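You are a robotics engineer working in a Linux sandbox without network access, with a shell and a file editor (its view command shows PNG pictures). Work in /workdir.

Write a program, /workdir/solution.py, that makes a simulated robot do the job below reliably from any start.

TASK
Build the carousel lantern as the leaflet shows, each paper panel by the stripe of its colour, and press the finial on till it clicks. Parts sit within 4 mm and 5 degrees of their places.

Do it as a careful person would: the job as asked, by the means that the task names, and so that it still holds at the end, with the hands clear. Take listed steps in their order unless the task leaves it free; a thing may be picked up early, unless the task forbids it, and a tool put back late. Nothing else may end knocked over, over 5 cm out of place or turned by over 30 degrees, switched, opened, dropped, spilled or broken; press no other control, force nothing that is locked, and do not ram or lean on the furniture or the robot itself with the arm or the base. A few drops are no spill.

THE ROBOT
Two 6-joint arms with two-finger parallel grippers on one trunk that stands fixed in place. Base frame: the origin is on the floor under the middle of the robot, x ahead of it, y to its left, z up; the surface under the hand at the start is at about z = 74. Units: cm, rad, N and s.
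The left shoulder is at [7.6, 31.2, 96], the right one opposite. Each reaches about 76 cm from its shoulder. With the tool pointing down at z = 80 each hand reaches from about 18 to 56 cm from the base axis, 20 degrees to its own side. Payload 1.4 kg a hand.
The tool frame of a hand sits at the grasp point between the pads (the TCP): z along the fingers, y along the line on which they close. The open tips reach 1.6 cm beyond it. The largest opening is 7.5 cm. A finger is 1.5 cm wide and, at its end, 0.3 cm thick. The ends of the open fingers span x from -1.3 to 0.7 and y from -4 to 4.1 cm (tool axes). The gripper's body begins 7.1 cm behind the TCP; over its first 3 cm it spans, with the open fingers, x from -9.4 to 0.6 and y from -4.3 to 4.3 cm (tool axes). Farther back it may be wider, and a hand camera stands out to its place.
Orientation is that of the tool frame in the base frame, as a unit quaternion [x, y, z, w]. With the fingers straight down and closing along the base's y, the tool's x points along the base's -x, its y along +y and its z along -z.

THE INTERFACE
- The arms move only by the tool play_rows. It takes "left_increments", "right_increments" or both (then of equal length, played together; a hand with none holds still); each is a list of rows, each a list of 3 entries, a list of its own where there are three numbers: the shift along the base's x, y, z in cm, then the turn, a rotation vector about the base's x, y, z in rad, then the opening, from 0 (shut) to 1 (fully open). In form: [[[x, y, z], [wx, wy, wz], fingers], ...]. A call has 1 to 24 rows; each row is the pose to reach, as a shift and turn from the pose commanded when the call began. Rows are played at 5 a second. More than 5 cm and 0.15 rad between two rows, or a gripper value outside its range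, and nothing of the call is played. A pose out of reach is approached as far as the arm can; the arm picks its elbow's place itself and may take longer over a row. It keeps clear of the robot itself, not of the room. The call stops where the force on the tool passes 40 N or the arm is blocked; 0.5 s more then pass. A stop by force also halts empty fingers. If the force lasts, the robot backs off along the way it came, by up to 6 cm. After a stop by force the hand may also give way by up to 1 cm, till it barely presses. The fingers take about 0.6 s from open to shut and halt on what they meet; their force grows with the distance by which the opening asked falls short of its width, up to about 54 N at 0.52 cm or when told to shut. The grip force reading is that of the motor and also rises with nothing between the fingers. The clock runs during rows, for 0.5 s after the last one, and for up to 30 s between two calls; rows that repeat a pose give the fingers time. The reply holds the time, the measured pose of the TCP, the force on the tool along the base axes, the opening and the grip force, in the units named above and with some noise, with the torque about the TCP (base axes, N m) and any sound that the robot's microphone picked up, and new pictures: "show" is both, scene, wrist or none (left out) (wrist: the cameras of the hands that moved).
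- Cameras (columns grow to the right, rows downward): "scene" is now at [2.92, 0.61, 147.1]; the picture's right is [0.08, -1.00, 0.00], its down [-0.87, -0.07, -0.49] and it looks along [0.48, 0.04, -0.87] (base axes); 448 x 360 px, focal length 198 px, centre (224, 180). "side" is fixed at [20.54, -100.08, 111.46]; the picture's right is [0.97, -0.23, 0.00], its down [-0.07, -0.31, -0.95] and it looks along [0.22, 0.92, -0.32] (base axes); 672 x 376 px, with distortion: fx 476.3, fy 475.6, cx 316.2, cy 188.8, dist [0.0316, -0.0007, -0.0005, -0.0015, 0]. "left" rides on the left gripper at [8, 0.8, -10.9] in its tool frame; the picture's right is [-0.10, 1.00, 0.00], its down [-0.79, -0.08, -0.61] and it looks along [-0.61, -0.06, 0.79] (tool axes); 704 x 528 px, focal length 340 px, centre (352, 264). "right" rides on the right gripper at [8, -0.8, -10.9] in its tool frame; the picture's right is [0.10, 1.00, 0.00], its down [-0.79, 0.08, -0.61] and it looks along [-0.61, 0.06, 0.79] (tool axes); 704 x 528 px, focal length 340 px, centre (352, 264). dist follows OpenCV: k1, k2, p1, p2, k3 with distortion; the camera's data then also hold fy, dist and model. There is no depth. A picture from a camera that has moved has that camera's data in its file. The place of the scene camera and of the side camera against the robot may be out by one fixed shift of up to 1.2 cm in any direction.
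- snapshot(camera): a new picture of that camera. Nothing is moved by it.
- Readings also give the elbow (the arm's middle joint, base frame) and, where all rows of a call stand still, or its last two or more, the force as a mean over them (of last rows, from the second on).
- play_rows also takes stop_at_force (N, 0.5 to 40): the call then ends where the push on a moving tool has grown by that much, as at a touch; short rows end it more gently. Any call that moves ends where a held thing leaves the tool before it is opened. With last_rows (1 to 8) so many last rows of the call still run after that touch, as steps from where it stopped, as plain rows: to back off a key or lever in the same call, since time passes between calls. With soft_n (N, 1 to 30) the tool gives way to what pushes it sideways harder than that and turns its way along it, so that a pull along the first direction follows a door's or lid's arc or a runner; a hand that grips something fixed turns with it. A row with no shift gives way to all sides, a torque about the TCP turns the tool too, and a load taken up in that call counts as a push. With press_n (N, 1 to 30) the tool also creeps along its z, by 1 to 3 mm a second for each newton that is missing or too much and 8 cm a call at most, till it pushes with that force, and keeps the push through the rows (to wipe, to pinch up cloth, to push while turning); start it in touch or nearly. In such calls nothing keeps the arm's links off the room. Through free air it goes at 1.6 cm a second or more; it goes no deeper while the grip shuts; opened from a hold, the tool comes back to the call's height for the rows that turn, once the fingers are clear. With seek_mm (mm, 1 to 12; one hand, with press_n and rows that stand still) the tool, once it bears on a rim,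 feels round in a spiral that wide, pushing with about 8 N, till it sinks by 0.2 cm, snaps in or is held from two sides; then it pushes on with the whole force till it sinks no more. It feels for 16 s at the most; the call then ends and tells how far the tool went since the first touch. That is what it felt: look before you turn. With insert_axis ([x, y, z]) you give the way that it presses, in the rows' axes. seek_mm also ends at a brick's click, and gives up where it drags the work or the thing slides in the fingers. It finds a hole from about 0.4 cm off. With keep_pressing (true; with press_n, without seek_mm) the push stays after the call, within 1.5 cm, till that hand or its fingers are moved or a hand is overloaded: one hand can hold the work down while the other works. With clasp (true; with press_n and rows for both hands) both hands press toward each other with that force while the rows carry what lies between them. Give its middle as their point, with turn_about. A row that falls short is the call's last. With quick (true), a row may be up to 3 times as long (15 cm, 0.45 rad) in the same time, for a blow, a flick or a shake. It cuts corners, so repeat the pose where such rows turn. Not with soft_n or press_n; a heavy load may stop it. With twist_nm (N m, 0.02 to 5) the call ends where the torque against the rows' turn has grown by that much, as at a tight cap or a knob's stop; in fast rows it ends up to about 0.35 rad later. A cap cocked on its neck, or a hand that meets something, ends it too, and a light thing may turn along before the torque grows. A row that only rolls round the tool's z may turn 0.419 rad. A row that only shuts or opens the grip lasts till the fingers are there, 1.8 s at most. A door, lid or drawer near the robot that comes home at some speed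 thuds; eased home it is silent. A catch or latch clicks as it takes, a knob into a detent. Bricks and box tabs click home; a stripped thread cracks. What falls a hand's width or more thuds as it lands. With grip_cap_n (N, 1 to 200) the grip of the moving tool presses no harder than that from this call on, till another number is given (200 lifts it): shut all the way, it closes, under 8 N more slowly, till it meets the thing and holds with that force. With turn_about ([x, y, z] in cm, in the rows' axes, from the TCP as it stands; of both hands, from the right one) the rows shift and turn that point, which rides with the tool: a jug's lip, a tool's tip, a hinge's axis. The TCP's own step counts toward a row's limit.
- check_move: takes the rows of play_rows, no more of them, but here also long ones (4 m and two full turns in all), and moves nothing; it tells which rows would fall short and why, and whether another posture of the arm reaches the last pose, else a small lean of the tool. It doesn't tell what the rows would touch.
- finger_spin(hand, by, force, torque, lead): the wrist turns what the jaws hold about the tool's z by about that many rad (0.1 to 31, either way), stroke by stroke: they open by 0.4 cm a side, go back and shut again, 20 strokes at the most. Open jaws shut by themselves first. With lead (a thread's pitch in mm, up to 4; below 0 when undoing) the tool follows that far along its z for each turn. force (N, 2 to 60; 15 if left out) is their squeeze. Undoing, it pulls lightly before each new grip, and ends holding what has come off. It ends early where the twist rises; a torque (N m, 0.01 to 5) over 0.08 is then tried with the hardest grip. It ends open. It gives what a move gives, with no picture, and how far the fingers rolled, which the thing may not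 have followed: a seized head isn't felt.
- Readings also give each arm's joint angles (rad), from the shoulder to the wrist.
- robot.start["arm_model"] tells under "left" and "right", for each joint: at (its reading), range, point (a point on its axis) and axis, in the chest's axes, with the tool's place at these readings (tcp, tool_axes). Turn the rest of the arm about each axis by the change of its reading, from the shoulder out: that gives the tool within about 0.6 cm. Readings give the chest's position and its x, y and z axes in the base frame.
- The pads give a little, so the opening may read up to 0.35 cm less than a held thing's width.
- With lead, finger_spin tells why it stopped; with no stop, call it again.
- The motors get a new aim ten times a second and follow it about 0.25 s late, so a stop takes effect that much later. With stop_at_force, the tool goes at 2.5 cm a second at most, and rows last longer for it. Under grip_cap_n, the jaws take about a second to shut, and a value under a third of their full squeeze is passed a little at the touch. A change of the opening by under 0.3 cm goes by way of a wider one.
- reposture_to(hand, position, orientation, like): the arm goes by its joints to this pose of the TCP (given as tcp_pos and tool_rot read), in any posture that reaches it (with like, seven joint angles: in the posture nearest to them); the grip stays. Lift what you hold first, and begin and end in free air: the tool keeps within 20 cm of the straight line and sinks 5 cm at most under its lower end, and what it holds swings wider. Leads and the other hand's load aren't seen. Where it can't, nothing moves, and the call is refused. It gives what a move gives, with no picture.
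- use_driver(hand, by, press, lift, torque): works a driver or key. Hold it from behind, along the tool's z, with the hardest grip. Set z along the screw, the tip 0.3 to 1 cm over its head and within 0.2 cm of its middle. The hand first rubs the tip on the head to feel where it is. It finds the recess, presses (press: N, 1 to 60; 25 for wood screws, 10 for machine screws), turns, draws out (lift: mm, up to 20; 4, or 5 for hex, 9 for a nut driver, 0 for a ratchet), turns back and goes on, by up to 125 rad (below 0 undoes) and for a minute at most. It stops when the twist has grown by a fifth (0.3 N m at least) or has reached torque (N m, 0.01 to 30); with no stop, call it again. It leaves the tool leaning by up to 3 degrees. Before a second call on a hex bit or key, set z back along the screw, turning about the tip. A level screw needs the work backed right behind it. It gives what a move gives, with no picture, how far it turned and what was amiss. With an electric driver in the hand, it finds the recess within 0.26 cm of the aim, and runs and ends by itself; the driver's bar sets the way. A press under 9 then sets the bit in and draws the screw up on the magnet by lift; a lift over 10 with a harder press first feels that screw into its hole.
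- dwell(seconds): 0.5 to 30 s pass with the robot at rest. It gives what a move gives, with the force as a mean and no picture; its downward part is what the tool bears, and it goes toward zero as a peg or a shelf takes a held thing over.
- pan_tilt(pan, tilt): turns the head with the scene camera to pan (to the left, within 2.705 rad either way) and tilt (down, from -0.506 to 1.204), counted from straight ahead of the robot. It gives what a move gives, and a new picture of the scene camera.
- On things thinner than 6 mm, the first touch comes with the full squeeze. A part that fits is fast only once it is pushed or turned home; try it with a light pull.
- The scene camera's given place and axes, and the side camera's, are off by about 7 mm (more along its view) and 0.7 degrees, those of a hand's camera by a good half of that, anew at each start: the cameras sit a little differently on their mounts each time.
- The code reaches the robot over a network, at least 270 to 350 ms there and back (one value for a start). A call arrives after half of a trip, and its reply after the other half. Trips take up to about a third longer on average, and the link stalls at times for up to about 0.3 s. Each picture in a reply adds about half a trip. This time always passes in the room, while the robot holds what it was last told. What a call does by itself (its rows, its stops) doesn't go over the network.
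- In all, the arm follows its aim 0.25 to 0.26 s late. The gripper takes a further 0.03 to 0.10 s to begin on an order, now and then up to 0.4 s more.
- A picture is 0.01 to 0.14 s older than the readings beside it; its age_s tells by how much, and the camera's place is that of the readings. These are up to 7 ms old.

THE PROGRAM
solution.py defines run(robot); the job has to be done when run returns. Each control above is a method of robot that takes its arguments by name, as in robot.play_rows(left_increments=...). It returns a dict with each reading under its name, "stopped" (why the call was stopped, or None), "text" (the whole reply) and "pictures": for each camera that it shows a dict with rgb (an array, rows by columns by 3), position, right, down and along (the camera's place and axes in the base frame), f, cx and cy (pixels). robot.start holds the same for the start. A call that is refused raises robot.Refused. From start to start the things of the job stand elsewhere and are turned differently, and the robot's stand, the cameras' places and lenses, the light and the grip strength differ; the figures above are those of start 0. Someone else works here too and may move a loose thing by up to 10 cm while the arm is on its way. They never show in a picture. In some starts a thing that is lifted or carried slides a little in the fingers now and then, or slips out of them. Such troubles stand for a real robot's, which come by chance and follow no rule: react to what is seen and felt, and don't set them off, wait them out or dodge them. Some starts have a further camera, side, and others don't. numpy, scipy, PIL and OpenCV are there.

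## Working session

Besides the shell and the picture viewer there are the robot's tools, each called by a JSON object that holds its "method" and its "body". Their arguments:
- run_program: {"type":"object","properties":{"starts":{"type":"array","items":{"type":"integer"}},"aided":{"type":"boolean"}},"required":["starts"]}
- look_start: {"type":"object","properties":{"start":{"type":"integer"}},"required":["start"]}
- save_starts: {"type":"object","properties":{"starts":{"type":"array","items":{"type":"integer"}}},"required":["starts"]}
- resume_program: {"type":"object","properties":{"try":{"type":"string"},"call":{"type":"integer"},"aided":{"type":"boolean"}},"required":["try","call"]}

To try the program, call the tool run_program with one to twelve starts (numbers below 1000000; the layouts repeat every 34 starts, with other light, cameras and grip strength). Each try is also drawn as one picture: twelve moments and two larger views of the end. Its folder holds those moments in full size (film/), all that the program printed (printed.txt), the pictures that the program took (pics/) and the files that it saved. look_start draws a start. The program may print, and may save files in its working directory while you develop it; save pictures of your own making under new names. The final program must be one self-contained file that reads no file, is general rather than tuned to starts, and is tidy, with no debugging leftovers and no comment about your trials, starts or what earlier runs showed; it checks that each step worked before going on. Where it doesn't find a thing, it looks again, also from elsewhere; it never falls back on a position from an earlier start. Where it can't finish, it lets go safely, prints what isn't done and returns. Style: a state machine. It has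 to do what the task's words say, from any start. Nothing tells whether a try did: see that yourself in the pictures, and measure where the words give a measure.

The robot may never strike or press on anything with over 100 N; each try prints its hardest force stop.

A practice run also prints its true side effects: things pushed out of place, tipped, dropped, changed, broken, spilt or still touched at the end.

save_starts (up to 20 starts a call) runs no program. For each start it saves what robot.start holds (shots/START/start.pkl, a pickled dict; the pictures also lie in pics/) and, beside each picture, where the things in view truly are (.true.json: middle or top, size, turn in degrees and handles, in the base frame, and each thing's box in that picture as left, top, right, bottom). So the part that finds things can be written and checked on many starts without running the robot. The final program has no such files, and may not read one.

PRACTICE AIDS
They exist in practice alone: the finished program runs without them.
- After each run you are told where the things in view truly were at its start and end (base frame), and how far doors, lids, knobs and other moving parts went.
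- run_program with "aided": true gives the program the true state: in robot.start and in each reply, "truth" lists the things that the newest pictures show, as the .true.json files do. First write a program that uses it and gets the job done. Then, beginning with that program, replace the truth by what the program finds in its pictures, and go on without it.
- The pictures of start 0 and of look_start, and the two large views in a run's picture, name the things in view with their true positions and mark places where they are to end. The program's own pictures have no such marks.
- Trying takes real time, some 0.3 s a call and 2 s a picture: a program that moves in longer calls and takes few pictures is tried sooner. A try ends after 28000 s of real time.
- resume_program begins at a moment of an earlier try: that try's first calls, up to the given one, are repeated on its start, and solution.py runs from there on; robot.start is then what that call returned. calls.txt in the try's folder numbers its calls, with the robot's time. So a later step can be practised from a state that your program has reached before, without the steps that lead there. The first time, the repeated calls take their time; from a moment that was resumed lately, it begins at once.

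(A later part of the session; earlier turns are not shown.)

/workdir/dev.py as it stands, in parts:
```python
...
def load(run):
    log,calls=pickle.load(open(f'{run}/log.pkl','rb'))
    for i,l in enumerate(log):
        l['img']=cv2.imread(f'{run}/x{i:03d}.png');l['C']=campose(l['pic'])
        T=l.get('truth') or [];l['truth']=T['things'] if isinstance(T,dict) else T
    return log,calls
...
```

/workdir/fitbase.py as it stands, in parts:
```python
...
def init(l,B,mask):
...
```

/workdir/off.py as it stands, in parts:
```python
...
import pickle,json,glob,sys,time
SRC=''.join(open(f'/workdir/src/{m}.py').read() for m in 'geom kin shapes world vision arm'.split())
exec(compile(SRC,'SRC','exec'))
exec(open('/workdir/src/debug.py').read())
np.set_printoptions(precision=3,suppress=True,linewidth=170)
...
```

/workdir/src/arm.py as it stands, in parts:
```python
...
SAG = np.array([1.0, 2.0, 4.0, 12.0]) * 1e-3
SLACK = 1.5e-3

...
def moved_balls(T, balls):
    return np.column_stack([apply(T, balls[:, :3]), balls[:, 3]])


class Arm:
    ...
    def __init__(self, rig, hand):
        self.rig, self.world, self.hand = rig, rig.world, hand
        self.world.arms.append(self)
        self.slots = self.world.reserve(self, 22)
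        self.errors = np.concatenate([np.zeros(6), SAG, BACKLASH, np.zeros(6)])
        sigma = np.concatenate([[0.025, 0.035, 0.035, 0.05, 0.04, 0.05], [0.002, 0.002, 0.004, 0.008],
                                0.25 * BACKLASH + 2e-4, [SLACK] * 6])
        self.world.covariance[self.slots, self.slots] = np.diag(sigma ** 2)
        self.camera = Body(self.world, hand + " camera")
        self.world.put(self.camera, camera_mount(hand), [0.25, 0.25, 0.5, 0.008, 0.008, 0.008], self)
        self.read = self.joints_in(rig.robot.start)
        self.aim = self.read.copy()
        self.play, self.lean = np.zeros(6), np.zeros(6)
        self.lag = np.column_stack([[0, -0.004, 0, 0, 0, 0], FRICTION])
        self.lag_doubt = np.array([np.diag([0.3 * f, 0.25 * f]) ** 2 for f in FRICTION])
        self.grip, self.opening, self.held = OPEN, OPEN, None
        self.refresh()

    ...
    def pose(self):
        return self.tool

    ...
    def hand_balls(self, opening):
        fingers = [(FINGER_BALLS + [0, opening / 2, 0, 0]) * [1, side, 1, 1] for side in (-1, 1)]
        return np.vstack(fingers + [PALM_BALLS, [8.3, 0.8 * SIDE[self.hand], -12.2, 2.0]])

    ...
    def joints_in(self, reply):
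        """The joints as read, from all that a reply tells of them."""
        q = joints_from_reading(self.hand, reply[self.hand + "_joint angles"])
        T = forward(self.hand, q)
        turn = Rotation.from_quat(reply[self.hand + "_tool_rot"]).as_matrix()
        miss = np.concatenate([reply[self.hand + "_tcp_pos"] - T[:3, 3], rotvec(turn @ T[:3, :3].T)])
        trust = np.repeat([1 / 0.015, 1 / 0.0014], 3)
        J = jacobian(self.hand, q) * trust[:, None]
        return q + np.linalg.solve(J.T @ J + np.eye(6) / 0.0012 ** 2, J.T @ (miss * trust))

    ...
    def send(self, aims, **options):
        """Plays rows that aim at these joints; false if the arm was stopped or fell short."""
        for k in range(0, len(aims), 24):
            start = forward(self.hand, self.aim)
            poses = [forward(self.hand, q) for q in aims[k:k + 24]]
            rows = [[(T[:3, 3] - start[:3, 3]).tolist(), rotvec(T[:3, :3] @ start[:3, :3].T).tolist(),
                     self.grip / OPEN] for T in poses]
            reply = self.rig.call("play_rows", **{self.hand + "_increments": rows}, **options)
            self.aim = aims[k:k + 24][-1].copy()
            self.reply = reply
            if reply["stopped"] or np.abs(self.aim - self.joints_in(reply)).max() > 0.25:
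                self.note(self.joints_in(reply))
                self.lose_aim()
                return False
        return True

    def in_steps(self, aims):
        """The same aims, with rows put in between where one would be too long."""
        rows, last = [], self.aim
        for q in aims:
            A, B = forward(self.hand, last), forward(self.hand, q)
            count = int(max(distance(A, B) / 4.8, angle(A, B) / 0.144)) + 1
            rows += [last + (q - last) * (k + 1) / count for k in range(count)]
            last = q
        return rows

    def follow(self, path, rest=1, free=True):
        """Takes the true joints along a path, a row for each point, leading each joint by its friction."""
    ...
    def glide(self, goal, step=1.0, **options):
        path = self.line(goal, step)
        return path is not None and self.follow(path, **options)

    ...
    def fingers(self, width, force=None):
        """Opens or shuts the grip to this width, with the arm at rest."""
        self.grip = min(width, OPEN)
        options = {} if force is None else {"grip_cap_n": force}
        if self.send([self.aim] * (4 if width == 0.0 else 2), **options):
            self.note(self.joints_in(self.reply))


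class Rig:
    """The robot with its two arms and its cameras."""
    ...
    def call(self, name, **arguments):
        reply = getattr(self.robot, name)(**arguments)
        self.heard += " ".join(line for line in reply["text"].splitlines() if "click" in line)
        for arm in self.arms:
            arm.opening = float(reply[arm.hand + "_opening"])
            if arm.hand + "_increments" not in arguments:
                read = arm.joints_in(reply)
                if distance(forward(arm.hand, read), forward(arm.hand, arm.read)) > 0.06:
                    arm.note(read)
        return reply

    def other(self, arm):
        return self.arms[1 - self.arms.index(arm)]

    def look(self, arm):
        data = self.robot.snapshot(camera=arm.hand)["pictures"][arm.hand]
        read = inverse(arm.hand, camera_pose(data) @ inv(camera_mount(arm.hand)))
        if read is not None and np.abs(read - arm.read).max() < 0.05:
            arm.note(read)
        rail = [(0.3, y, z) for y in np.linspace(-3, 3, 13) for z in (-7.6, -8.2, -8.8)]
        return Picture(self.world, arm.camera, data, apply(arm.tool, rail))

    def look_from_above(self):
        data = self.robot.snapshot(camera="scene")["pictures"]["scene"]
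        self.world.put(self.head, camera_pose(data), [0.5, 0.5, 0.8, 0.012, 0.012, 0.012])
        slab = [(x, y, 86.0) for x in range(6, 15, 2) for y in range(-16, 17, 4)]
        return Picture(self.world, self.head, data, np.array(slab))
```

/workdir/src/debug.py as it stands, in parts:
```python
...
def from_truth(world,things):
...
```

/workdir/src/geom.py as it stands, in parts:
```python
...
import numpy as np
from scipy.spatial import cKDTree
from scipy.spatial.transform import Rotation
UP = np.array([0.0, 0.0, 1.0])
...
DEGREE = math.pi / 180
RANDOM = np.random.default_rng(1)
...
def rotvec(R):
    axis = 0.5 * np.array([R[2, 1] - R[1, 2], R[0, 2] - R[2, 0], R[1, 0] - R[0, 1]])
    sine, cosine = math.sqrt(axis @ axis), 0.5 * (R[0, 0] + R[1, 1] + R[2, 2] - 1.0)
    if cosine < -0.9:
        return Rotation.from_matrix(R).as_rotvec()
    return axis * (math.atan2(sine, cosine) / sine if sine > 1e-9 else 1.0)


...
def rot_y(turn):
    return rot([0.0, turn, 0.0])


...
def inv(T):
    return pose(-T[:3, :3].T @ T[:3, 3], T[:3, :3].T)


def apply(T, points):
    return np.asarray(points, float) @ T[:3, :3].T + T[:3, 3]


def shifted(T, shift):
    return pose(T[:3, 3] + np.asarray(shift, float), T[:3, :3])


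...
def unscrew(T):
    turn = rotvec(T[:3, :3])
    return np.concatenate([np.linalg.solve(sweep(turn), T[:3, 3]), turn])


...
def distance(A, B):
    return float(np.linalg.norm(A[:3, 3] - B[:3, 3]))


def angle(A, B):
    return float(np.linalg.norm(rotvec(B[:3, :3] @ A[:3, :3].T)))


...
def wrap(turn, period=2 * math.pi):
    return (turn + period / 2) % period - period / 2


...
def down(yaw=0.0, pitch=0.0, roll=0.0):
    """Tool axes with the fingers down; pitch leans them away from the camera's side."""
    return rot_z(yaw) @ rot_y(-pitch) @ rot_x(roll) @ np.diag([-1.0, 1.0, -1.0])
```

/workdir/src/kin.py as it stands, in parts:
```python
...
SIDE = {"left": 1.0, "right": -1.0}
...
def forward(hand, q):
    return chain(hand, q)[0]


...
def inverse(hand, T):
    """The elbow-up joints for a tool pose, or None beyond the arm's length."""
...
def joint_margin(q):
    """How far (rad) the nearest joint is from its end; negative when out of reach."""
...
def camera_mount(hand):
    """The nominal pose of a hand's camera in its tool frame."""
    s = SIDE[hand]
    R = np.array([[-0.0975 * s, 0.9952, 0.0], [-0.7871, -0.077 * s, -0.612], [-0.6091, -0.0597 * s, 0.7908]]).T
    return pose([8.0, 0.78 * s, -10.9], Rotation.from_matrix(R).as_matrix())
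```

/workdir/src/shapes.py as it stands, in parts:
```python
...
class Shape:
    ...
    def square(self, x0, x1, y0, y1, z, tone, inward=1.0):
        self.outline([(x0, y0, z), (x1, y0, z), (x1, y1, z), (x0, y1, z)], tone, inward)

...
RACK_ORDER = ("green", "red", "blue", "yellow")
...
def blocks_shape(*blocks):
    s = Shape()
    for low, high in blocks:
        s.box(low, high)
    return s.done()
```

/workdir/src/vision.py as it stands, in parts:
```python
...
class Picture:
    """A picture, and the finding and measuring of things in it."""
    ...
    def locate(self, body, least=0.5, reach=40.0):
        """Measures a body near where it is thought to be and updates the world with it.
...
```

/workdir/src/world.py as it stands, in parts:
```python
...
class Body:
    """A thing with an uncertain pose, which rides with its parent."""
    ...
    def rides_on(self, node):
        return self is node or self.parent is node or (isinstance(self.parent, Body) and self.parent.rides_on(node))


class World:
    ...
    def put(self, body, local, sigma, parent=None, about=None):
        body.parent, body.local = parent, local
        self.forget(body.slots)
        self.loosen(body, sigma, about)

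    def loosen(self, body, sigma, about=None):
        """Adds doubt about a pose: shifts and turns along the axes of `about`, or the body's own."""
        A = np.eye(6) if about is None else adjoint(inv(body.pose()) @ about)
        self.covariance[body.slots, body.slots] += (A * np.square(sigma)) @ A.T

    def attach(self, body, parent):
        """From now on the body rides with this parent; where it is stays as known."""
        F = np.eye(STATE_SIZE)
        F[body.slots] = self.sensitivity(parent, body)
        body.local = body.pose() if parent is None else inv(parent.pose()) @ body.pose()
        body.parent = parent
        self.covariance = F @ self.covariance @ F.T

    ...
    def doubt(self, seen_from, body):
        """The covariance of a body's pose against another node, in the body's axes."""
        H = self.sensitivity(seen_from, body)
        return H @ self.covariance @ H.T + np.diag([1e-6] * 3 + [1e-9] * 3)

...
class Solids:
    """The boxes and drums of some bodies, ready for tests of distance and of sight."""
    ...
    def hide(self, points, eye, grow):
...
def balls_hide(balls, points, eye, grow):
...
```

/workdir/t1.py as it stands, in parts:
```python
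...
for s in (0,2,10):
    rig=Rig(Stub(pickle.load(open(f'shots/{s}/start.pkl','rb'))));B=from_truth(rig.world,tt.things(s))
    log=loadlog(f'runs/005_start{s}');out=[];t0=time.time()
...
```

```bash
cd /workdir && sed -i 's/^SLACK = 1.5e-3/SLACK = 2e-3/' src/arm.py && cat > src/plan.py <<'EOF'


# ---------------------------------------------------------------- keeping clear of things

SAFE = 1.6


def shape_balls(shape):
    """Balls that roughly fill a shape's solids."""
    rows = []
    for *centre, hx, hy, hz, is_round in shape.solids:
        half = np.array([hx, hy, hz])
        radius = max(half.min(), 0.2)
        spans = np.maximum(half - radius, 0.0)
        steps = [np.linspace(-s, s, int(math.ceil(2 * s / max(1.4 * radius, 1.2) - 0.01)) + 1) for s in spans]
        points = np.array(list(itertools.product(*steps)))
        if is_round:
            points[:, :2] *= np.minimum(1.0, spans[0] / (np.hypot(*points[:, :2].T) + 1e-9))[:, None]
        rows.append(np.column_stack([points + centre, np.full(len(points), radius)]))
    return np.vstack(rows)


class Room:
    """The room that one arm has, with a given opening of its grip and what it carries."""

    def __init__(self, arm, opening=None, load=None, ignore=(), partner=None, extra=()):
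        self.arm = arm
        things = [b for b in arm.world.things() if not b.rides_on(arm) and b not in ignore]
        self.solids = Solids([(b.shape, b.pose()) for b in things] + list(extra))
        self.local = arm.hand_balls(arm.opening if opening is None else opening)
        if load is not None:
            self.local = np.vstack([self.local, moved_balls(load[1], shape_balls(load[0]))])
        self.partner = arm.rig.other(arm).balls() if partner is None else partner

    @classmethod
    def now(cls, arm, **options):
        return cls(arm, load=None if arm.held is None else (arm.held.shape, arm.held.local), **options)

    def gap(self, q):
        if joint_margin(q) < 0.02:
            return -9.0
        balls = self.arm.balls(q, self.local)
        gap = self.solids.gap(balls)
        if len(self.partner):
            apart = cdist(balls[:, :3], self.partner[:, :3]) - balls[:, 3:] - self.partner[:, 3]
            gap = min(gap, float(apart.min()) - 1.2)
        return gap

    def gap_at(self, *tools):
        return min(self.gap(inverse(self.arm.hand, T)) for T in tools)

    @staticmethod
    def span(a, b):
        """At most how far anything on the arm travels between two postures."""
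        return float(np.linalg.norm((b - a) * [55, 55, 50, 36, 30, 16]))

    def is_free(self, a, b, ends):
        length, done = self.span(a, b), 0.0
        while done < length:
            q = a + (b - a) * done / length
            need = min([SAFE] + [gap - 0.15 + 0.12 * self.span(q, end) for end, gap in ends])
            gap = self.gap(q)
            if gap < need:
                return False
            done += max(1.0, gap - 0.5)
        return True

    def route(self, start, goal):
        """Postures to go by in straight joint moves (two random trees that meet), or None."""
        ends = [(q, min(self.gap(q), SAFE)) for q in (start, goal)]
        if self.is_free(start, goal, ends):
            return [start, goal]
        trees = [[[start]], [[goal]]]
        for attempt in range(500):
            grown, waiting = trees[attempt % 2], trees[1 - attempt % 2]
            if attempt < 6:
                branch = grown[0]
                T = forward(self.arm.hand, branch[0])
                q = inverse(self.arm.hand, shifted(T, (5 * UP, -6 * T[:3, 2], 10 * UP)[attempt // 2]))
            else:
                branch = grown[RANDOM.integers(len(grown))]
                q = branch[-1] + RANDOM.normal(size=6) * [0.2, 0.2, 0.25, 0.3, 0.25, 0.4] * RANDOM.uniform(0.2, 1.3)
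            if self.gap(q) > min(SAFE, ends[attempt % 2][1]) and self.is_free(branch[-1], q, ends):
                grown.append(branch + [q])
                for far in sorted(waiting, key=lambda b: self.span(b[-1], q))[:3]:
                    if self.is_free(q, far[-1], ends):
                        way = grown[-1] + far[::-1]
                        return self.shortened(way[::-1] if attempt % 2 else way, ends)
        return None

    def shortened(self, way, ends):
        for _ in range(3):
            k = 1
            while k < len(way) - 1:
                nearer = (way[k - 1] + 2 * way[k] + way[k + 1]) / 4
                if self.is_free(way[k - 1], way[k + 1], ends):
                    del way[k]
                    continue
                if self.is_free(way[k - 1], nearer, ends) and self.is_free(nearer, way[k + 1], ends):
                    way[k] = nearer
                k += 1
        return way

    def paced(self, way):
        """A point for each row along a route: slower near things, at corners and at the ends."""
        path = []
        for a, b in zip(way, way[1:]):
            A, B = forward(self.arm.hand, a), forward(self.arm.hand, b)
            length = max(distance(A, B), 0.6 * self.span(a, b), 32 * angle(A, B), 1e-3)
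            done = 0.0
            while done < length:
                room = self.gap(a + (b - a) * done / length)
                done += min(4.3, 1.2 + 1.2 * max(room, 0.0), 1.5 + done, 0.8 + 0.55 * (length - done))
                path.append(a + (b - a) * min(done / length, 1.0))
        return path


def viewpoint(hand, target, reach, azimuth, slant, offside):
    """The tool pose whose camera sees the target from this far, this much off the fingers' direction."""
    ray = np.array([math.sin(slant) * math.cos(azimuth), math.sin(slant) * math.sin(azimuth), -math.cos(slant)])
    R = down(azimuth, slant - offside)
    return pose(target - reach * ray - R @ camera_mount(hand)[:3, 3], R)


def strain(q):
    """A cost for postures near the joints' ends or with the arm stretched out."""
    margin = joint_margin(q)
    return math.inf if margin < 0.05 else 6.0 * max(0.0, 0.3 - margin) ** 2 / 0.09
EOF
sed -i 's/^from scipy.spatial import cKDTree/from scipy.spatial import cKDTree\nfrom scipy.spatial.distance import cdist/' src/geom.py
cat >> src/debug.py <<'EOF'
import pickle as _pk, os as _os
_LOG=open('log.txt','a') if _os.path.basename(_os.getcwd())!='workdir' or 1 else None
_T=[0.0];_N=[0]
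def log(*a):
    with np.printoptions(precision=2,suppress=True,linewidth=200):
        print('%5.0f'%_T[0],*[('%.2f'%x if isinstance(x,float) else x) for x in a],file=_LOG,flush=True)
def dump_state(rig):
    w=rig.world
    return dict(P=w.covariance.astype('f8'),arms=[dict(errors=a.errors.copy(),read=a.read,play=a.play,opening=a.opening,aim=a.aim,lag=a.lag.copy(),lean=a.lean,grip=a.grip,held=a.held and a.held.name) for a in rig.arms],
        bodies=[(n.name,None if n.parent is None else getattr(n.parent,'name',None) or n.parent.hand,n.local,n.slots.start) for n in w.nodes if isinstance(n,Body)])
def instrument(robot):
    class Spy:
        Refused=getattr(robot,'Refused',Exception);start=robot.start;rig=None;calls=0
        def __getattr__(s,name):
            def f(**k):
                r=getattr(robot,name)(**k);s.calls+=1
                if 't' in r: _T[0]=r['t']
                if name=='snapshot': s.data=r['pictures'][k['camera']];s.cam=k['camera'];s.truth=r.get('truth')
                else:
                    ex=[l for l in r['text'].split('\n') if not l.startswith(('left_','right_','chest','head','t:','right joints','left joints'))]
                    if ex or r.get('stopped'): log('NOTE call',s.calls,name,ex,r.get('stopped'))
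                return r
            return f
    spy=Spy();init=Picture.__init__;loc=Picture.locate
    def pinit(self,world,*a):
        init(self,world,*a);_N[0]+=1;self.n=_N[0]
        cv2.imwrite('p%03d.png'%self.n,np.asarray(spy.data['rgb'])[:,:,::-1])
        _pk.dump(dict(cam=spy.cam,data={k:v for k,v in spy.data.items() if k!='rgb'},state=dump_state(world.arms[0].rig),call=spy.calls,truth=spy.truth),open('p%03d.pkl'%self.n,'wb'))
        log('PIC',self.n,spy.cam,'call',spy.calls)
    def ploc(self,body,*a,**k):
        M=inv(self.camera.pose())@body.pose();f=loc(self,body,*a,**k);d=unscrew(inv(M)@inv(self.camera.pose())@body.pose())
        if f is not None: log('    see',body.name,f,'mm',10*d[:3],'deg',np.degrees(d[3:]))
        return f
    Picture.__init__=pinit;Picture.locate=ploc
    return spy
EOF
sed -i "s/^_LOG=.*/_LOG=open('log.txt','a')/" src/debug.py
cat > src/ex6.py <<'EOF'

def travel(arm,T,grip=None):
    if grip is not None and abs(grip-arm.grip)>.01: arm.fingers(grip)
    room=Room.now(arm);q=inverse(arm.hand,T);g=room.gap(q)
    if g<0.1: log('travel: goal blocked',g);return False
    way=room.route(arm.joints,q)
    if way is None: log('no route');return False
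    ok=arm.follow(room.paced(way),rest=2);log('travel',arm.hand,len(way),'gap',g,'err',10*(arm.tool[:3,3]-T[:3,3]),ok);return ok
def view(arm,P,d,az,el,beta,bodies):
    if not travel(arm,viewpoint(arm.hand,np.array(P,float),d,az*DEGREE,el*DEGREE,beta*DEGREE)): return
    p=arm.rig.look(arm)
    for b in bodies: p.locate(b,.45)
def settle(arm,point,goal,tol,tries=8):
    for k in range(tries):
        e=inv(goal)@arm.tool@point;log('  settle mm',10*e[:3,3],'deg',np.degrees(rotvec(e[:3,:3])))
        if arm.settle(point,goal,tol,0): return True
        arm.settle(point,goal,tol,1)
def pick(arm,b,G,width,lift,refs,back=5):
    rig=arm.rig;w=rig.world
    travel(arm,b.pose()@G@pose([0,0,-back]),width+2.4);p=rig.look(arm)
    for r in refs+[b]: p.locate(r,.45)
    arm.glide(b.pose()@G,.7);settle(arm,np.eye(4),b.pose()@G,[.2,.07,.2,.02,.04,.03])
    p=rig.look(arm)
    for r in refs+[b]: p.locate(r,.45)
    settle(arm,np.eye(4),b.pose()@G,[.2,.07,.2,.02,.04,.03])
    arm.fingers(0.0);log('grip',arm.opening,arm.reply[arm.hand+'_grasp_force'])
    w.attach(b,arm);arm.held=b;w.loosen(b,[.08,.08,.08,.015,.02,.015],arm.tool)
    rig.look(arm).locate(b,.4)
    arm.glide(shifted(arm.tool,lift*UP),.5);w.loosen(b,[.03,.02,.05,.005,.02,.005],arm.tool)
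    rig.look(arm).locate(b,.4);log('held',unscrew(inv(G)@inv(b.local)))
def setup(robot):
    import time
    spy=instrument(robot);rig=Rig(spy);w=rig.world;L,R=rig.arms
    for a in rig.arms: 
        a.follow(Room(a).paced([a.joints,inverse(a.hand,pose([13,53*SIDE[a.hand],101],down(1.2*SIDE[a.hand],.2)))]))
    spy.pan_tilt(pan=0.0,tilt=1.05);rig.look_from_above();T=spy.truth;T=T['things'] if isinstance(T,dict) else T
    B=from_truth(w,T);rx,ry=B['rack'].pose()[:2,3]
    f=Body(w,'furniture',blocks_shape(((12,-90,60),(110,70,74)),((-9,-46,80),(16,46,86.6)),((-3,-3,86),(3,3,150)),((1.5,25.5,86),(10.5,34.5,100)),((1.5,-34.5,86),(10.5,-25.5,100)),((rx-12,ry+27.5,60),(120,ry+40,150)),((rx+22,ry+15,96),(120,ry+30,140))));w.put(f,np.eye(4),[0]*6)
    lf=Body(w,'leaflet',blocks_shape(((0,-22,0),(1,22,32))));w.put(lf,pose([rx+20.5,ry-27,74],rot_y(.49)),[0]*6)
    base=B['base'];P=base.pose()[:3,3]
    for a in rig.arms:
        s=SIDE[a.hand]
        for d,az,el,be in ((34,-45*s,40,20),(27,-75*s,45,18),(27,-15*s,35,22)): view(a,P,d,az,el,be,[base])
        travel(a,pose([22,32*s,99],down(0,.2)))
    return rig,B
def run(robot):
    rig,B=setup(robot);w=rig.world;L,R=rig.arms;base,rack=B['base'],B['rack'];RP=rack.pose()[:3,3]
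    posts=[B[f'post{k}'] for k in range(4)];pan=[B[c] for c in RACK_ORDER]
    for d,az,el,be in ((32,50,55,20),(26,85,62,20),(24,65,40,20)): view(R,RP+[0,-3,5],d,az,el,be,[base,rack]+posts+pan+[B['spindle']])
    view(R,B['spindle'].pose()[:3,3]+3*UP,15,50,55,25,[base,rack,B['spindle']])
    for n in ('carousel','frame','finial'):
        for d,az,el,be in ((20,0,25,22),(17,-30 if n!='frame' else 20,58,22)): view(R,B[n].pose()[:3,3],d,az,el,be,[base,B[n]])
    travel(R,pose([22,-32,99],down(0,.2)))
    for d,az,el,be in ((32,-5,35,20),(24,-30,50,20),(22,5,60,20)): view(L,RP+[-3,3,6],d,az,el,be,[base,rack]+posts+pan+[B['spindle']])
    view(L,B['light1'].pose()[:3,3],17,-60,30,28,[rack,B['light0'],B['light1']])
    b=posts[0];pick(L,b,pose([0,0,9],down(0,30*DEGREE)),1.8,3.0,[rack])
    goal=base.pose()@pose([-7,7,0]);travel(L,shifted(goal,7*UP)@inv(b.local))
    p=rig.look(L);p.locate(base);p.locate(b,.4)
    for d,az,el in ((17,60,75),(15,95,70)): view(R,goal[:3,3]+6*UP,d,az,el,20,[base,b])
    view(R,goal[:3,3]+2*UP,22,85,60,20,[base,b])
    L.glide(shifted(base.pose()@pose([-7,7,0]),2.8*UP)@inv(b.local),.7)
    for k in range(3):
        for a in (L,R):
            p=rig.look(a);p.locate(base);p.locate(b,.4)
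        log('doubt mm',10*np.sqrt(np.diag(w.doubt(base,b))))
        settle(L,b.local@pose([0,0,-2]),base.pose()@pose([-7,7,.3]),[.035,.035,.15,.015,.015,.02],10)
EOF
cat > mk.sh <<'EOF'
#!/bin/sh
cd /workdir; cat src/geom.py src/kin.py src/shapes.py src/world.py src/vision.py src/arm.py src/plan.py $(for m in "$@"; do echo src/$m.py; done) > solution.py; python -m py_compile solution.py
EOF
chmod +x mk.sh; ./mk.sh debug ex6
cat > dry.py <<'EOF'
# dry run with an ideal fake robot (pictures are blank)
import pickle,sys,os,json,numpy as np
g={};exec(compile(open('/workdir/solution.py').read(),'/workdir/solution.py','exec'),g)
sys.path.insert(0,'/workdir');import tt
s=int(sys.argv[1]);st=pickle.load(open(f'shots/{s}/start.pkl','rb'));TH=tt.things(s)
os.makedirs('/tmp/dry',exist_ok=True);os.chdir('/tmp/dry');g['_LOG']=open('log.txt','w')
Rot=g['Rotation']
class R:
    start=st;Refused=ValueError
    def __init__(r): r.T={h:g['pose'](st[h+'_tcp_pos'],Rot.from_quat(st[h+'_tool_rot']).as_matrix()) for h in g['HANDS']};r.o=dict(left=7.5,right=7.5);r.t=0
    def rep(r):
        d=dict(st,text='',stopped=None,t=r.t)
        for h,T in r.T.items():
            q=g['inverse'](h,T);S=g['SIDE'][h]
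            d.update({h+'_tcp_pos':T[:3,3],h+'_tool_rot':Rot.from_matrix(T[:3,:3]).as_quat(),h+'_joint angles':[-S*q[0],q[1],0,q[2],q[3],S*q[4]+np.pi/2,S*q[5]],h+'_opening':r.o[h]})
        return d
    def play_rows(r,**k):
        for h in r.T:
            rows=k.get(h+'_increments')
            if rows:
                C=r.T[h];P=C;assert len(rows)<=24
                for a,b,c in rows:
                    T=g['pose'](C[:3,3]+a,g['rot'](b)@C[:3,:3]);assert g['distance'](P,T)<=5 and g['angle'](P,T)<=.15,(g['distance'](P,T),g['angle'](P,T));P=T
                r.T[h]=T;r.o[h]=max(c*7.5,.4);r.t+=.2*len(rows)+.85
        return r.rep()
    def pan_tilt(r,**k): return r.rep()
    def snapshot(r,camera):
        p=dict(st['pictures'][camera])
        if camera!='scene':
            C=r.T[camera]@g['camera_mount'](camera);p.update(position=C[:3,3],right=C[:3,0],down=C[:3,1],along=C[:3,2],rgb=p['rgb']*0+90)
        r.t+=.5;return dict(pictures={camera:p},truth=TH,text='')
g['run'](R())
EOF
time python dry.py 0; grep -v -e see -e PIC -e settle /tmp/dry/log.txt
```

```text
    3 NOTE call 1 play_rows [''] None
    8 NOTE call 2 play_rows [''] None
    8 NOTE call 3 pan_tilt [''] None
   14 NOTE call 5 play_rows [''] None
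   19 NOTE call 6 play_rows [''] None
   19 travel left 3 gap 3.21 err [ 0.32 -3.33 -9.22] True
   22 NOTE call 8 play_rows [''] None
   22 travel left 2 gap 2.95 err [ 1.04  0.6  -0.46] True
   22 travel: goal blocked -9.00
   27 NOTE call 10 play_rows [''] None
   27 travel left 2 gap 3.43 err [-4.69  0.04  1.2 ] True
   31 NOTE call 11 play_rows [''] None
   31 travel right 2 gap 4.70 err [-1.8   3.91 -6.81] True
   34 NOTE call 13 play_rows [''] None
   34 travel right 2 gap 4.28 err [6.04 0.97 4.99] True
   38 NOTE call 15 play_rows [''] None
   38 travel right 2 gap 3.98 err [-2.06 -1.93  0.92] True
   42 NOTE call 17 play_rows [''] None
   42 travel right 2 gap 3.43 err [-1.64  0.18  0.72] True
   46 NOTE call 18 play_rows [''] None
   46 travel right 2 gap 4.05 err [0.59 0.39 0.15] True
   49 NOTE call 20 play_rows [''] None
   49 travel right 2 gap 3.17 err [ 0.04  0.   -0.02] True
   49 travel: goal blocked -9.00
   53 NOTE call 22 play_rows [''] None
   53 travel right 4 gap 0.20 err [-0.09 -0.15 -0.05] True
   58 NOTE call 24 play_rows [''] None
   58 travel right 3 gap 3.99 err [-0.44 -0.01 -0.1 ] True
   62 NOTE call 26 play_rows [''] None
   62 travel right 2 gap 3.03 err [-0.22 -0.01 -0.19] True
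   67 NOTE call 28 play_rows [''] None
   67 travel right 2 gap 3.89 err [ 0.1  -0.1   0.08] True
   71 NOTE call 30 play_rows [''] None
   71 travel right 2 gap 2.47 err [-0.14  0.07 -0.1 ] True
   76 NOTE call 32 play_rows [''] None
   76 travel right 4 gap 3.62 err [-0.08 -0.01  0.1 ] True
   76 travel: goal blocked -3.67
   79 NOTE call 34 play_rows [''] None
   79 travel right 2 gap 3.43 err [ 0.04 -0.05  0.54] True
   82 NOTE call 35 play_rows [''] None
   82 travel left 2 gap 4.59 err [ 4.44 -1.99  5.15] True
   85 NOTE call 37 play_rows [''] None
   85 travel left 2 gap 2.06 err [-0.09  0.04 -0.09] True
   85 travel: goal blocked -0.38
   85 no route
   87 NOTE call 39 play_rows [''] None
   90 NOTE call 40 play_rows [''] None
   90 travel left 3 gap 1.28 err [-0.06  0.08 -0.06] True
   94 NOTE call 42 play_rows [''] None
   96 NOTE call 44 play_rows [''] None
   96 grip 0.40 0.10
   99 NOTE call 46 play_rows [''] None
   99 held [ 0.01  0.01 -0.   -0.    0.    0.  ]
  103 NOTE call 48 play_rows [''] None
  103 travel left 2 gap 3.36 err [-0.13 -0.09  0.14] True
  103 travel: goal blocked -2.24
  103 travel: goal blocked -3.13
  103 travel: goal blocked -1.00
  106 NOTE call 50 play_rows [''] None
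  106 doubt mm [8.59 6.31 8.22 0.25 0.33 0.34]
  108 NOTE call 53 play_rows [''] None
  109 NOTE call 54 play_rows [''] None
  111 NOTE call 55 play_rows [''] None
  112 NOTE call 56 play_rows [''] None
  114 NOTE call 57 play_rows [''] None
  115 NOTE call 58 play_rows [''] None
  117 NOTE call 59 play_rows [''] None
  118 NOTE call 60 play_rows [''] None
  120 NOTE call 61 play_rows [''] None
  121 NOTE call 62 play_rows [''] None
  121 doubt mm [8.94 6.6  8.25 0.26 0.33 0.34]
  123 NOTE call 65 play_rows [''] None
  125 NOTE call 66 play_rows [''] None
  126 NOTE call 67 play_rows [''] None
  128 NOTE call 68 play_rows [''] None
  129 NOTE call 69 play_rows [''] None
  131 NOTE call 70 play_rows [''] None
  132 NOTE call 71 play_rows [''] None
  134 NOTE call 72 play_rows [''] None
  135 NOTE call 73 play_rows [''] None
  137 NOTE call 74 play_rows [''] None
  137 doubt mm [8.95 6.6  8.25 0.26 0.33 0.34]
  139 NOTE call 77 play_rows [''] None
  140 NOTE call 78 play_rows [''] None
  142 NOTE call 79 play_rows [''] None
  143 NOTE call 80 play_rows [''] None
  145 NOTE call 81 play_rows [''] None
  146 NOTE call 82 play_rows [''] None
  148 NOTE call 83 play_rows [''] None
  149 NOTE call 84 play_rows [''] None
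  151 NOTE call 85 play_rows [''] None
  152 NOTE call 86 play_rows [''] None
real	0m19.570s
user	0m25.973s
sys	0m1.345s
```

```bash
cd /workdir && cat >> src/plan.py <<'EOF'


def share_in_sight(arm, q, points, solids, partner):
    """The share of these points that the arm's camera would see from this posture."""
    camera = forward(arm.hand, q) @ arm.camera.local
    seen, eye = apply(inv(camera), points), camera[:3, 3]
    balls = np.vstack([arm.balls(q), partner])
    balls = balls[np.linalg.norm(balls[:, :3] - eye, axis=1) > balls[:, 3] + 2.5]
    framed = (np.abs(seen[:, :2]) < seen[:, 2:] * [0.95, 0.7]).all(1)
    return float(np.mean(framed & ~balls_hide(balls, points, eye, 0.4) & ~solids.hide(points, eye, 0.0)))


def best_view(arm, points, reach, wish, through=(), partner=None, extra=()):
    """A free posture from which the camera sees these points; `wish` prices its azimuth and slant."""
    room = Room.now(arm, partner=partner, extra=extra)
    solids = Solids([(b.shape, b.pose()) for b in arm.world.things() if b not in through])
    options = []
    for azimuth, slant in itertools.product(np.arange(-180, 180, 15) * DEGREE, np.arange(12, 85, 9) * DEGREE):
        price = wish(azimuth, slant)
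        for scale, offside in itertools.product((0.85, 1.0, 1.2, 1.45, 1.8), (8, 22, 36)) if price < 12 else ():
            q = inverse(arm.hand, viewpoint(arm.hand, points.mean(0), scale * reach, azimuth, slant, offside * DEGREE))
            if strain(q) < math.inf:
                options.append((price + strain(q) + 3 * abs(math.log(scale)) + 0.01 * room.span(q, arm.joints), q))
    best, best_cost = None, math.inf
    for cost, q in sorted(options, key=lambda option: option[0]):
        if cost >= best_cost:
            break
        if room.gap(q) > SAFE + 0.4:
            cost += 8 * (1 - share_in_sight(arm, q, points, solids, room.partner))
            if cost < best_cost:
                best, best_cost = q, cost
    return best


def liking(azimuth=None, slant=45 * DEGREE, weight=1.0):
    """A wish for views from about this direction."""
    def price(a, s):
        off = 0.0 if azimuth is None else wrap(a - azimuth)
        return weight * (np.square(off / 0.5) + np.square((s - slant) / 0.3))
    return price
EOF
python - <<'EOF'
s=open('/workdir/src/ex6.py').read()
s=s.replace('''    if not travel(arm,viewpoint(arm.hand,np.array(P,float),d,az*DEGREE,el*DEGREE,beta*DEGREE)): return
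''','''    q=best_view(arm,np.array(P,float)+beta*np.array([[1,1,0],[1,-1,0],[-1,1,0],[-1,-1,0],[0,0,0.]]),d,liking(az*DEGREE,el*DEGREE),through=bodies)
    if q is None or not travel(arm,forward(arm.hand,q)): log('no view');return
''')
s=s.replace("((34,-45*s,40,20),(27,-75*s,45,18),(27,-15*s,35,22))","((34,-45*s,40,8),(27,-85*s,45,8),(27,-10*s,35,8))").replace("((32,50,55,20),(26,85,62,20),(24,65,40,20))","((32,50,55,8),(26,85,62,8),(24,65,40,8))").replace("15,50,55,25","15,50,55,1").replace("((20,0,25,22),(17,-30 if n!='frame' else 20,58,22))","((20,0,25,4),(17,-30 if n!='frame' else 20,65,3))").replace("((32,-5,35,20),(24,-30,50,20),(22,5,60,20))","((32,-5,35,8),(24,-30,50,8),(22,5,60,6))").replace("17,-60,30,28","17,-60,30,2").replace("d,az,el,20,","d,az,el,1,").replace("22,85,60,20","22,85,60,2")
open('/workdir/src/ex6.py','w').write(s)
s=open('/workdir/src/debug.py').read()
s=s.replace("if not l.startswith(('left_'","if l and not l.startswith(('left_'")
open('/workdir/src/debug.py','w').write(s)
EOF
./mk.sh debug ex6; time python dry.py 0; grep -v -e see -e PIC -e settle /tmp/dry/log.txt | cut -c1-60 | paste - - -
```

```text
   19 travel left 3 gap 3.06 err [ 0.32 -3.32 -9.39] True	   22 travel left 2 gap 2.98 err [ 0.99  0.61 -0.47] True	   25 travel left 2 gap 2.95 err [-0.51 -0.34  4.63] True
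   30 travel left 2 gap 3.43 err [-1.64 -0.19  1.  ] True	   35 travel right 2 gap 4.67 err [-1.85  3.89 -6.86] True	   38 travel right 2 gap 4.27 err [ 0.06 -0.53 -0.44] True
   42 travel right 2 gap 4.62 err [1.72 0.15 7.4 ] True	   45 travel right 2 gap 3.43 err [-1.25  0.14 -0.22] True	   49 travel right 2 gap 4.06 err [1.09 1.18 1.12] True
   52 travel right 2 gap 3.46 err [-0.28 -0.29 -0.53] True	   56 travel right 2 gap 3.06 err [-0.01 -0.11  0.21] True	   59 travel right 3 gap 2.69 err [-0.12 -0.1  -0.41] True
   64 travel right 3 gap 3.98 err [-0.15 -0.01  0.09] True	   69 travel right 3 gap 3.10 err [-0.11 -0.02 -0.19] True	   74 travel right 2 gap 3.21 err [ 0.02 -0.05  0.24] True
   79 travel right 3 gap 2.28 err [-0.11  0.07 -0.06] True	   85 travel right 4 gap 3.16 err [-0.23 -0.06 -0.1 ] True	   88 travel right 2 gap 2.65 err [-0.19 -0.15  0.1 ] True
   92 travel right 2 gap 3.43 err [ 0.41 -0.12  0.58] True	   95 travel left 2 gap 4.35 err [ 1.51 -0.45  1.27] True	   98 travel left 2 gap 3.78 err [-0.1   0.09 -0.13] True
  101 travel left 2 gap 2.06 err [-0.07  0.02 -0.08] True	  107 travel left 4 gap 3.00 err [ 0.02 -0.03 -0.04] True	  113 travel left 3 gap 1.28 err [-0.05  0.12 -0.12] True
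  119 grip 0.40 0.10	  122 held [ 0.01  0.01  0.   -0.    0.    0.  ]	  126 travel left 2 gap 3.36 err [ 0.02  0.06 -0.02] True
  130 travel right 3 gap 2.24 err [-0.02 -0.13 -0.29] True	  134 travel right 3 gap 2.14 err [-0.03  0.03  0.01] True	  137 travel right 2 gap 3.94 err [0.17 0.07 0.17] True
  140 doubt mm [8.59 6.31 8.22 0.25 0.33 0.34]	  142 doubt mm [8.56 6.34 8.3  0.25 0.33 0.34]	  142 doubt mm [8.56 6.34 8.3  0.25 0.33 0.34]
real	0m27.473s
user	0m36.261s
sys	0m1.028s
```

{"method": "run_program", "body": {"starts": [0], "aided": true}}

```text
start 0: the program ran to its end; ended at 189 s after 93 calls; force stops 0; side effects: den post0 is still touched; picture: runs/009_start0/film.png
truly, at the start (base frame, cm): lantern base middle [43.1, -11.4, 75.4], turned -94.0 degrees; grooved post middle [32.8, 15.5, 83.0], turned -90.0 degrees; grooved post middle [38.6, 15.5, 83.0], turned -90.0 degrees; grooved post middle [44.4, 15.5, 83.0], turned -90.0 degrees; grooved post middle [50.2, 15.5, 83.0], turned -90.0 degrees; green paper panel middle [33.0, 28.0, 81.2], turned -90.0 degrees; red paper panel middle [38.8, 28.0, 81.2], turned -90.0 degrees; blue paper panel middle [44.6, 28.0, 81.2], turned -90.0 degrees; yellow paper panel middle [50.4, 28.0, 81.2], turned -90.0 degrees; tea light middle [55.3, 20.2, 75.3], turned -96.0 degrees; tea light middle [24.0, 23.3, 74.9], turned 148.0 degrees; bamboo spindle middle [50.2, 8.0, 80.4], turned -90.0 degrees; carp carousel middle [41.1, -29.6, 77.6], turned -97.0 degrees; top frame middle [48.9, -48.0, 76.6], turned 105.0 degrees; lotus finial middle [27.7, -20.6, 76.0], turned 179.0 degrees; bamboo board middle [41.5, 19.5, 75.6], turned -90.0 degrees
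truly, at the end (base frame, cm): lantern base middle [43.1, -11.4, 75.4], turned -94.0 degrees; grooved post middle [36.5, -3.9, 85.1], turned -93.0 degrees; grooved post middle [38.6, 15.5, 83.0], turned -90.0 degrees; grooved post middle [44.4, 15.5, 83.0], turned -90.0 degrees; grooved post middle [50.2, 15.5, 83.0], turned -90.0 degrees; green paper panel middle [33.0, 28.0, 81.2], turned -90.0 degrees; red paper panel middle [38.8, 28.0, 81.2], turned -90.0 degrees; blue paper panel middle [44.6, 28.0, 81.2], turned -90.0 degrees; yellow paper panel middle [50.4, 28.0, 81.2], turned -90.0 degrees; tea light middle [55.3, 20.2, 75.3], turned -96.0 degrees; tea light middle [24.0, 23.3, 74.9], turned 148.0 degrees; bamboo spindle middle [50.2, 8.0, 80.4], turned -90.0 degrees; carp carousel middle [41.1, -29.6, 77.6], turned -97.0 degrees; top frame middle [48.9, -48.0, 76.6], turned 105.0 degrees; lotus finial middle [27.7, -20.6, 76.0], turned 179.0 degrees; bamboo board middle [41.5, 19.5, 75.6], turned -90.0 degrees
```

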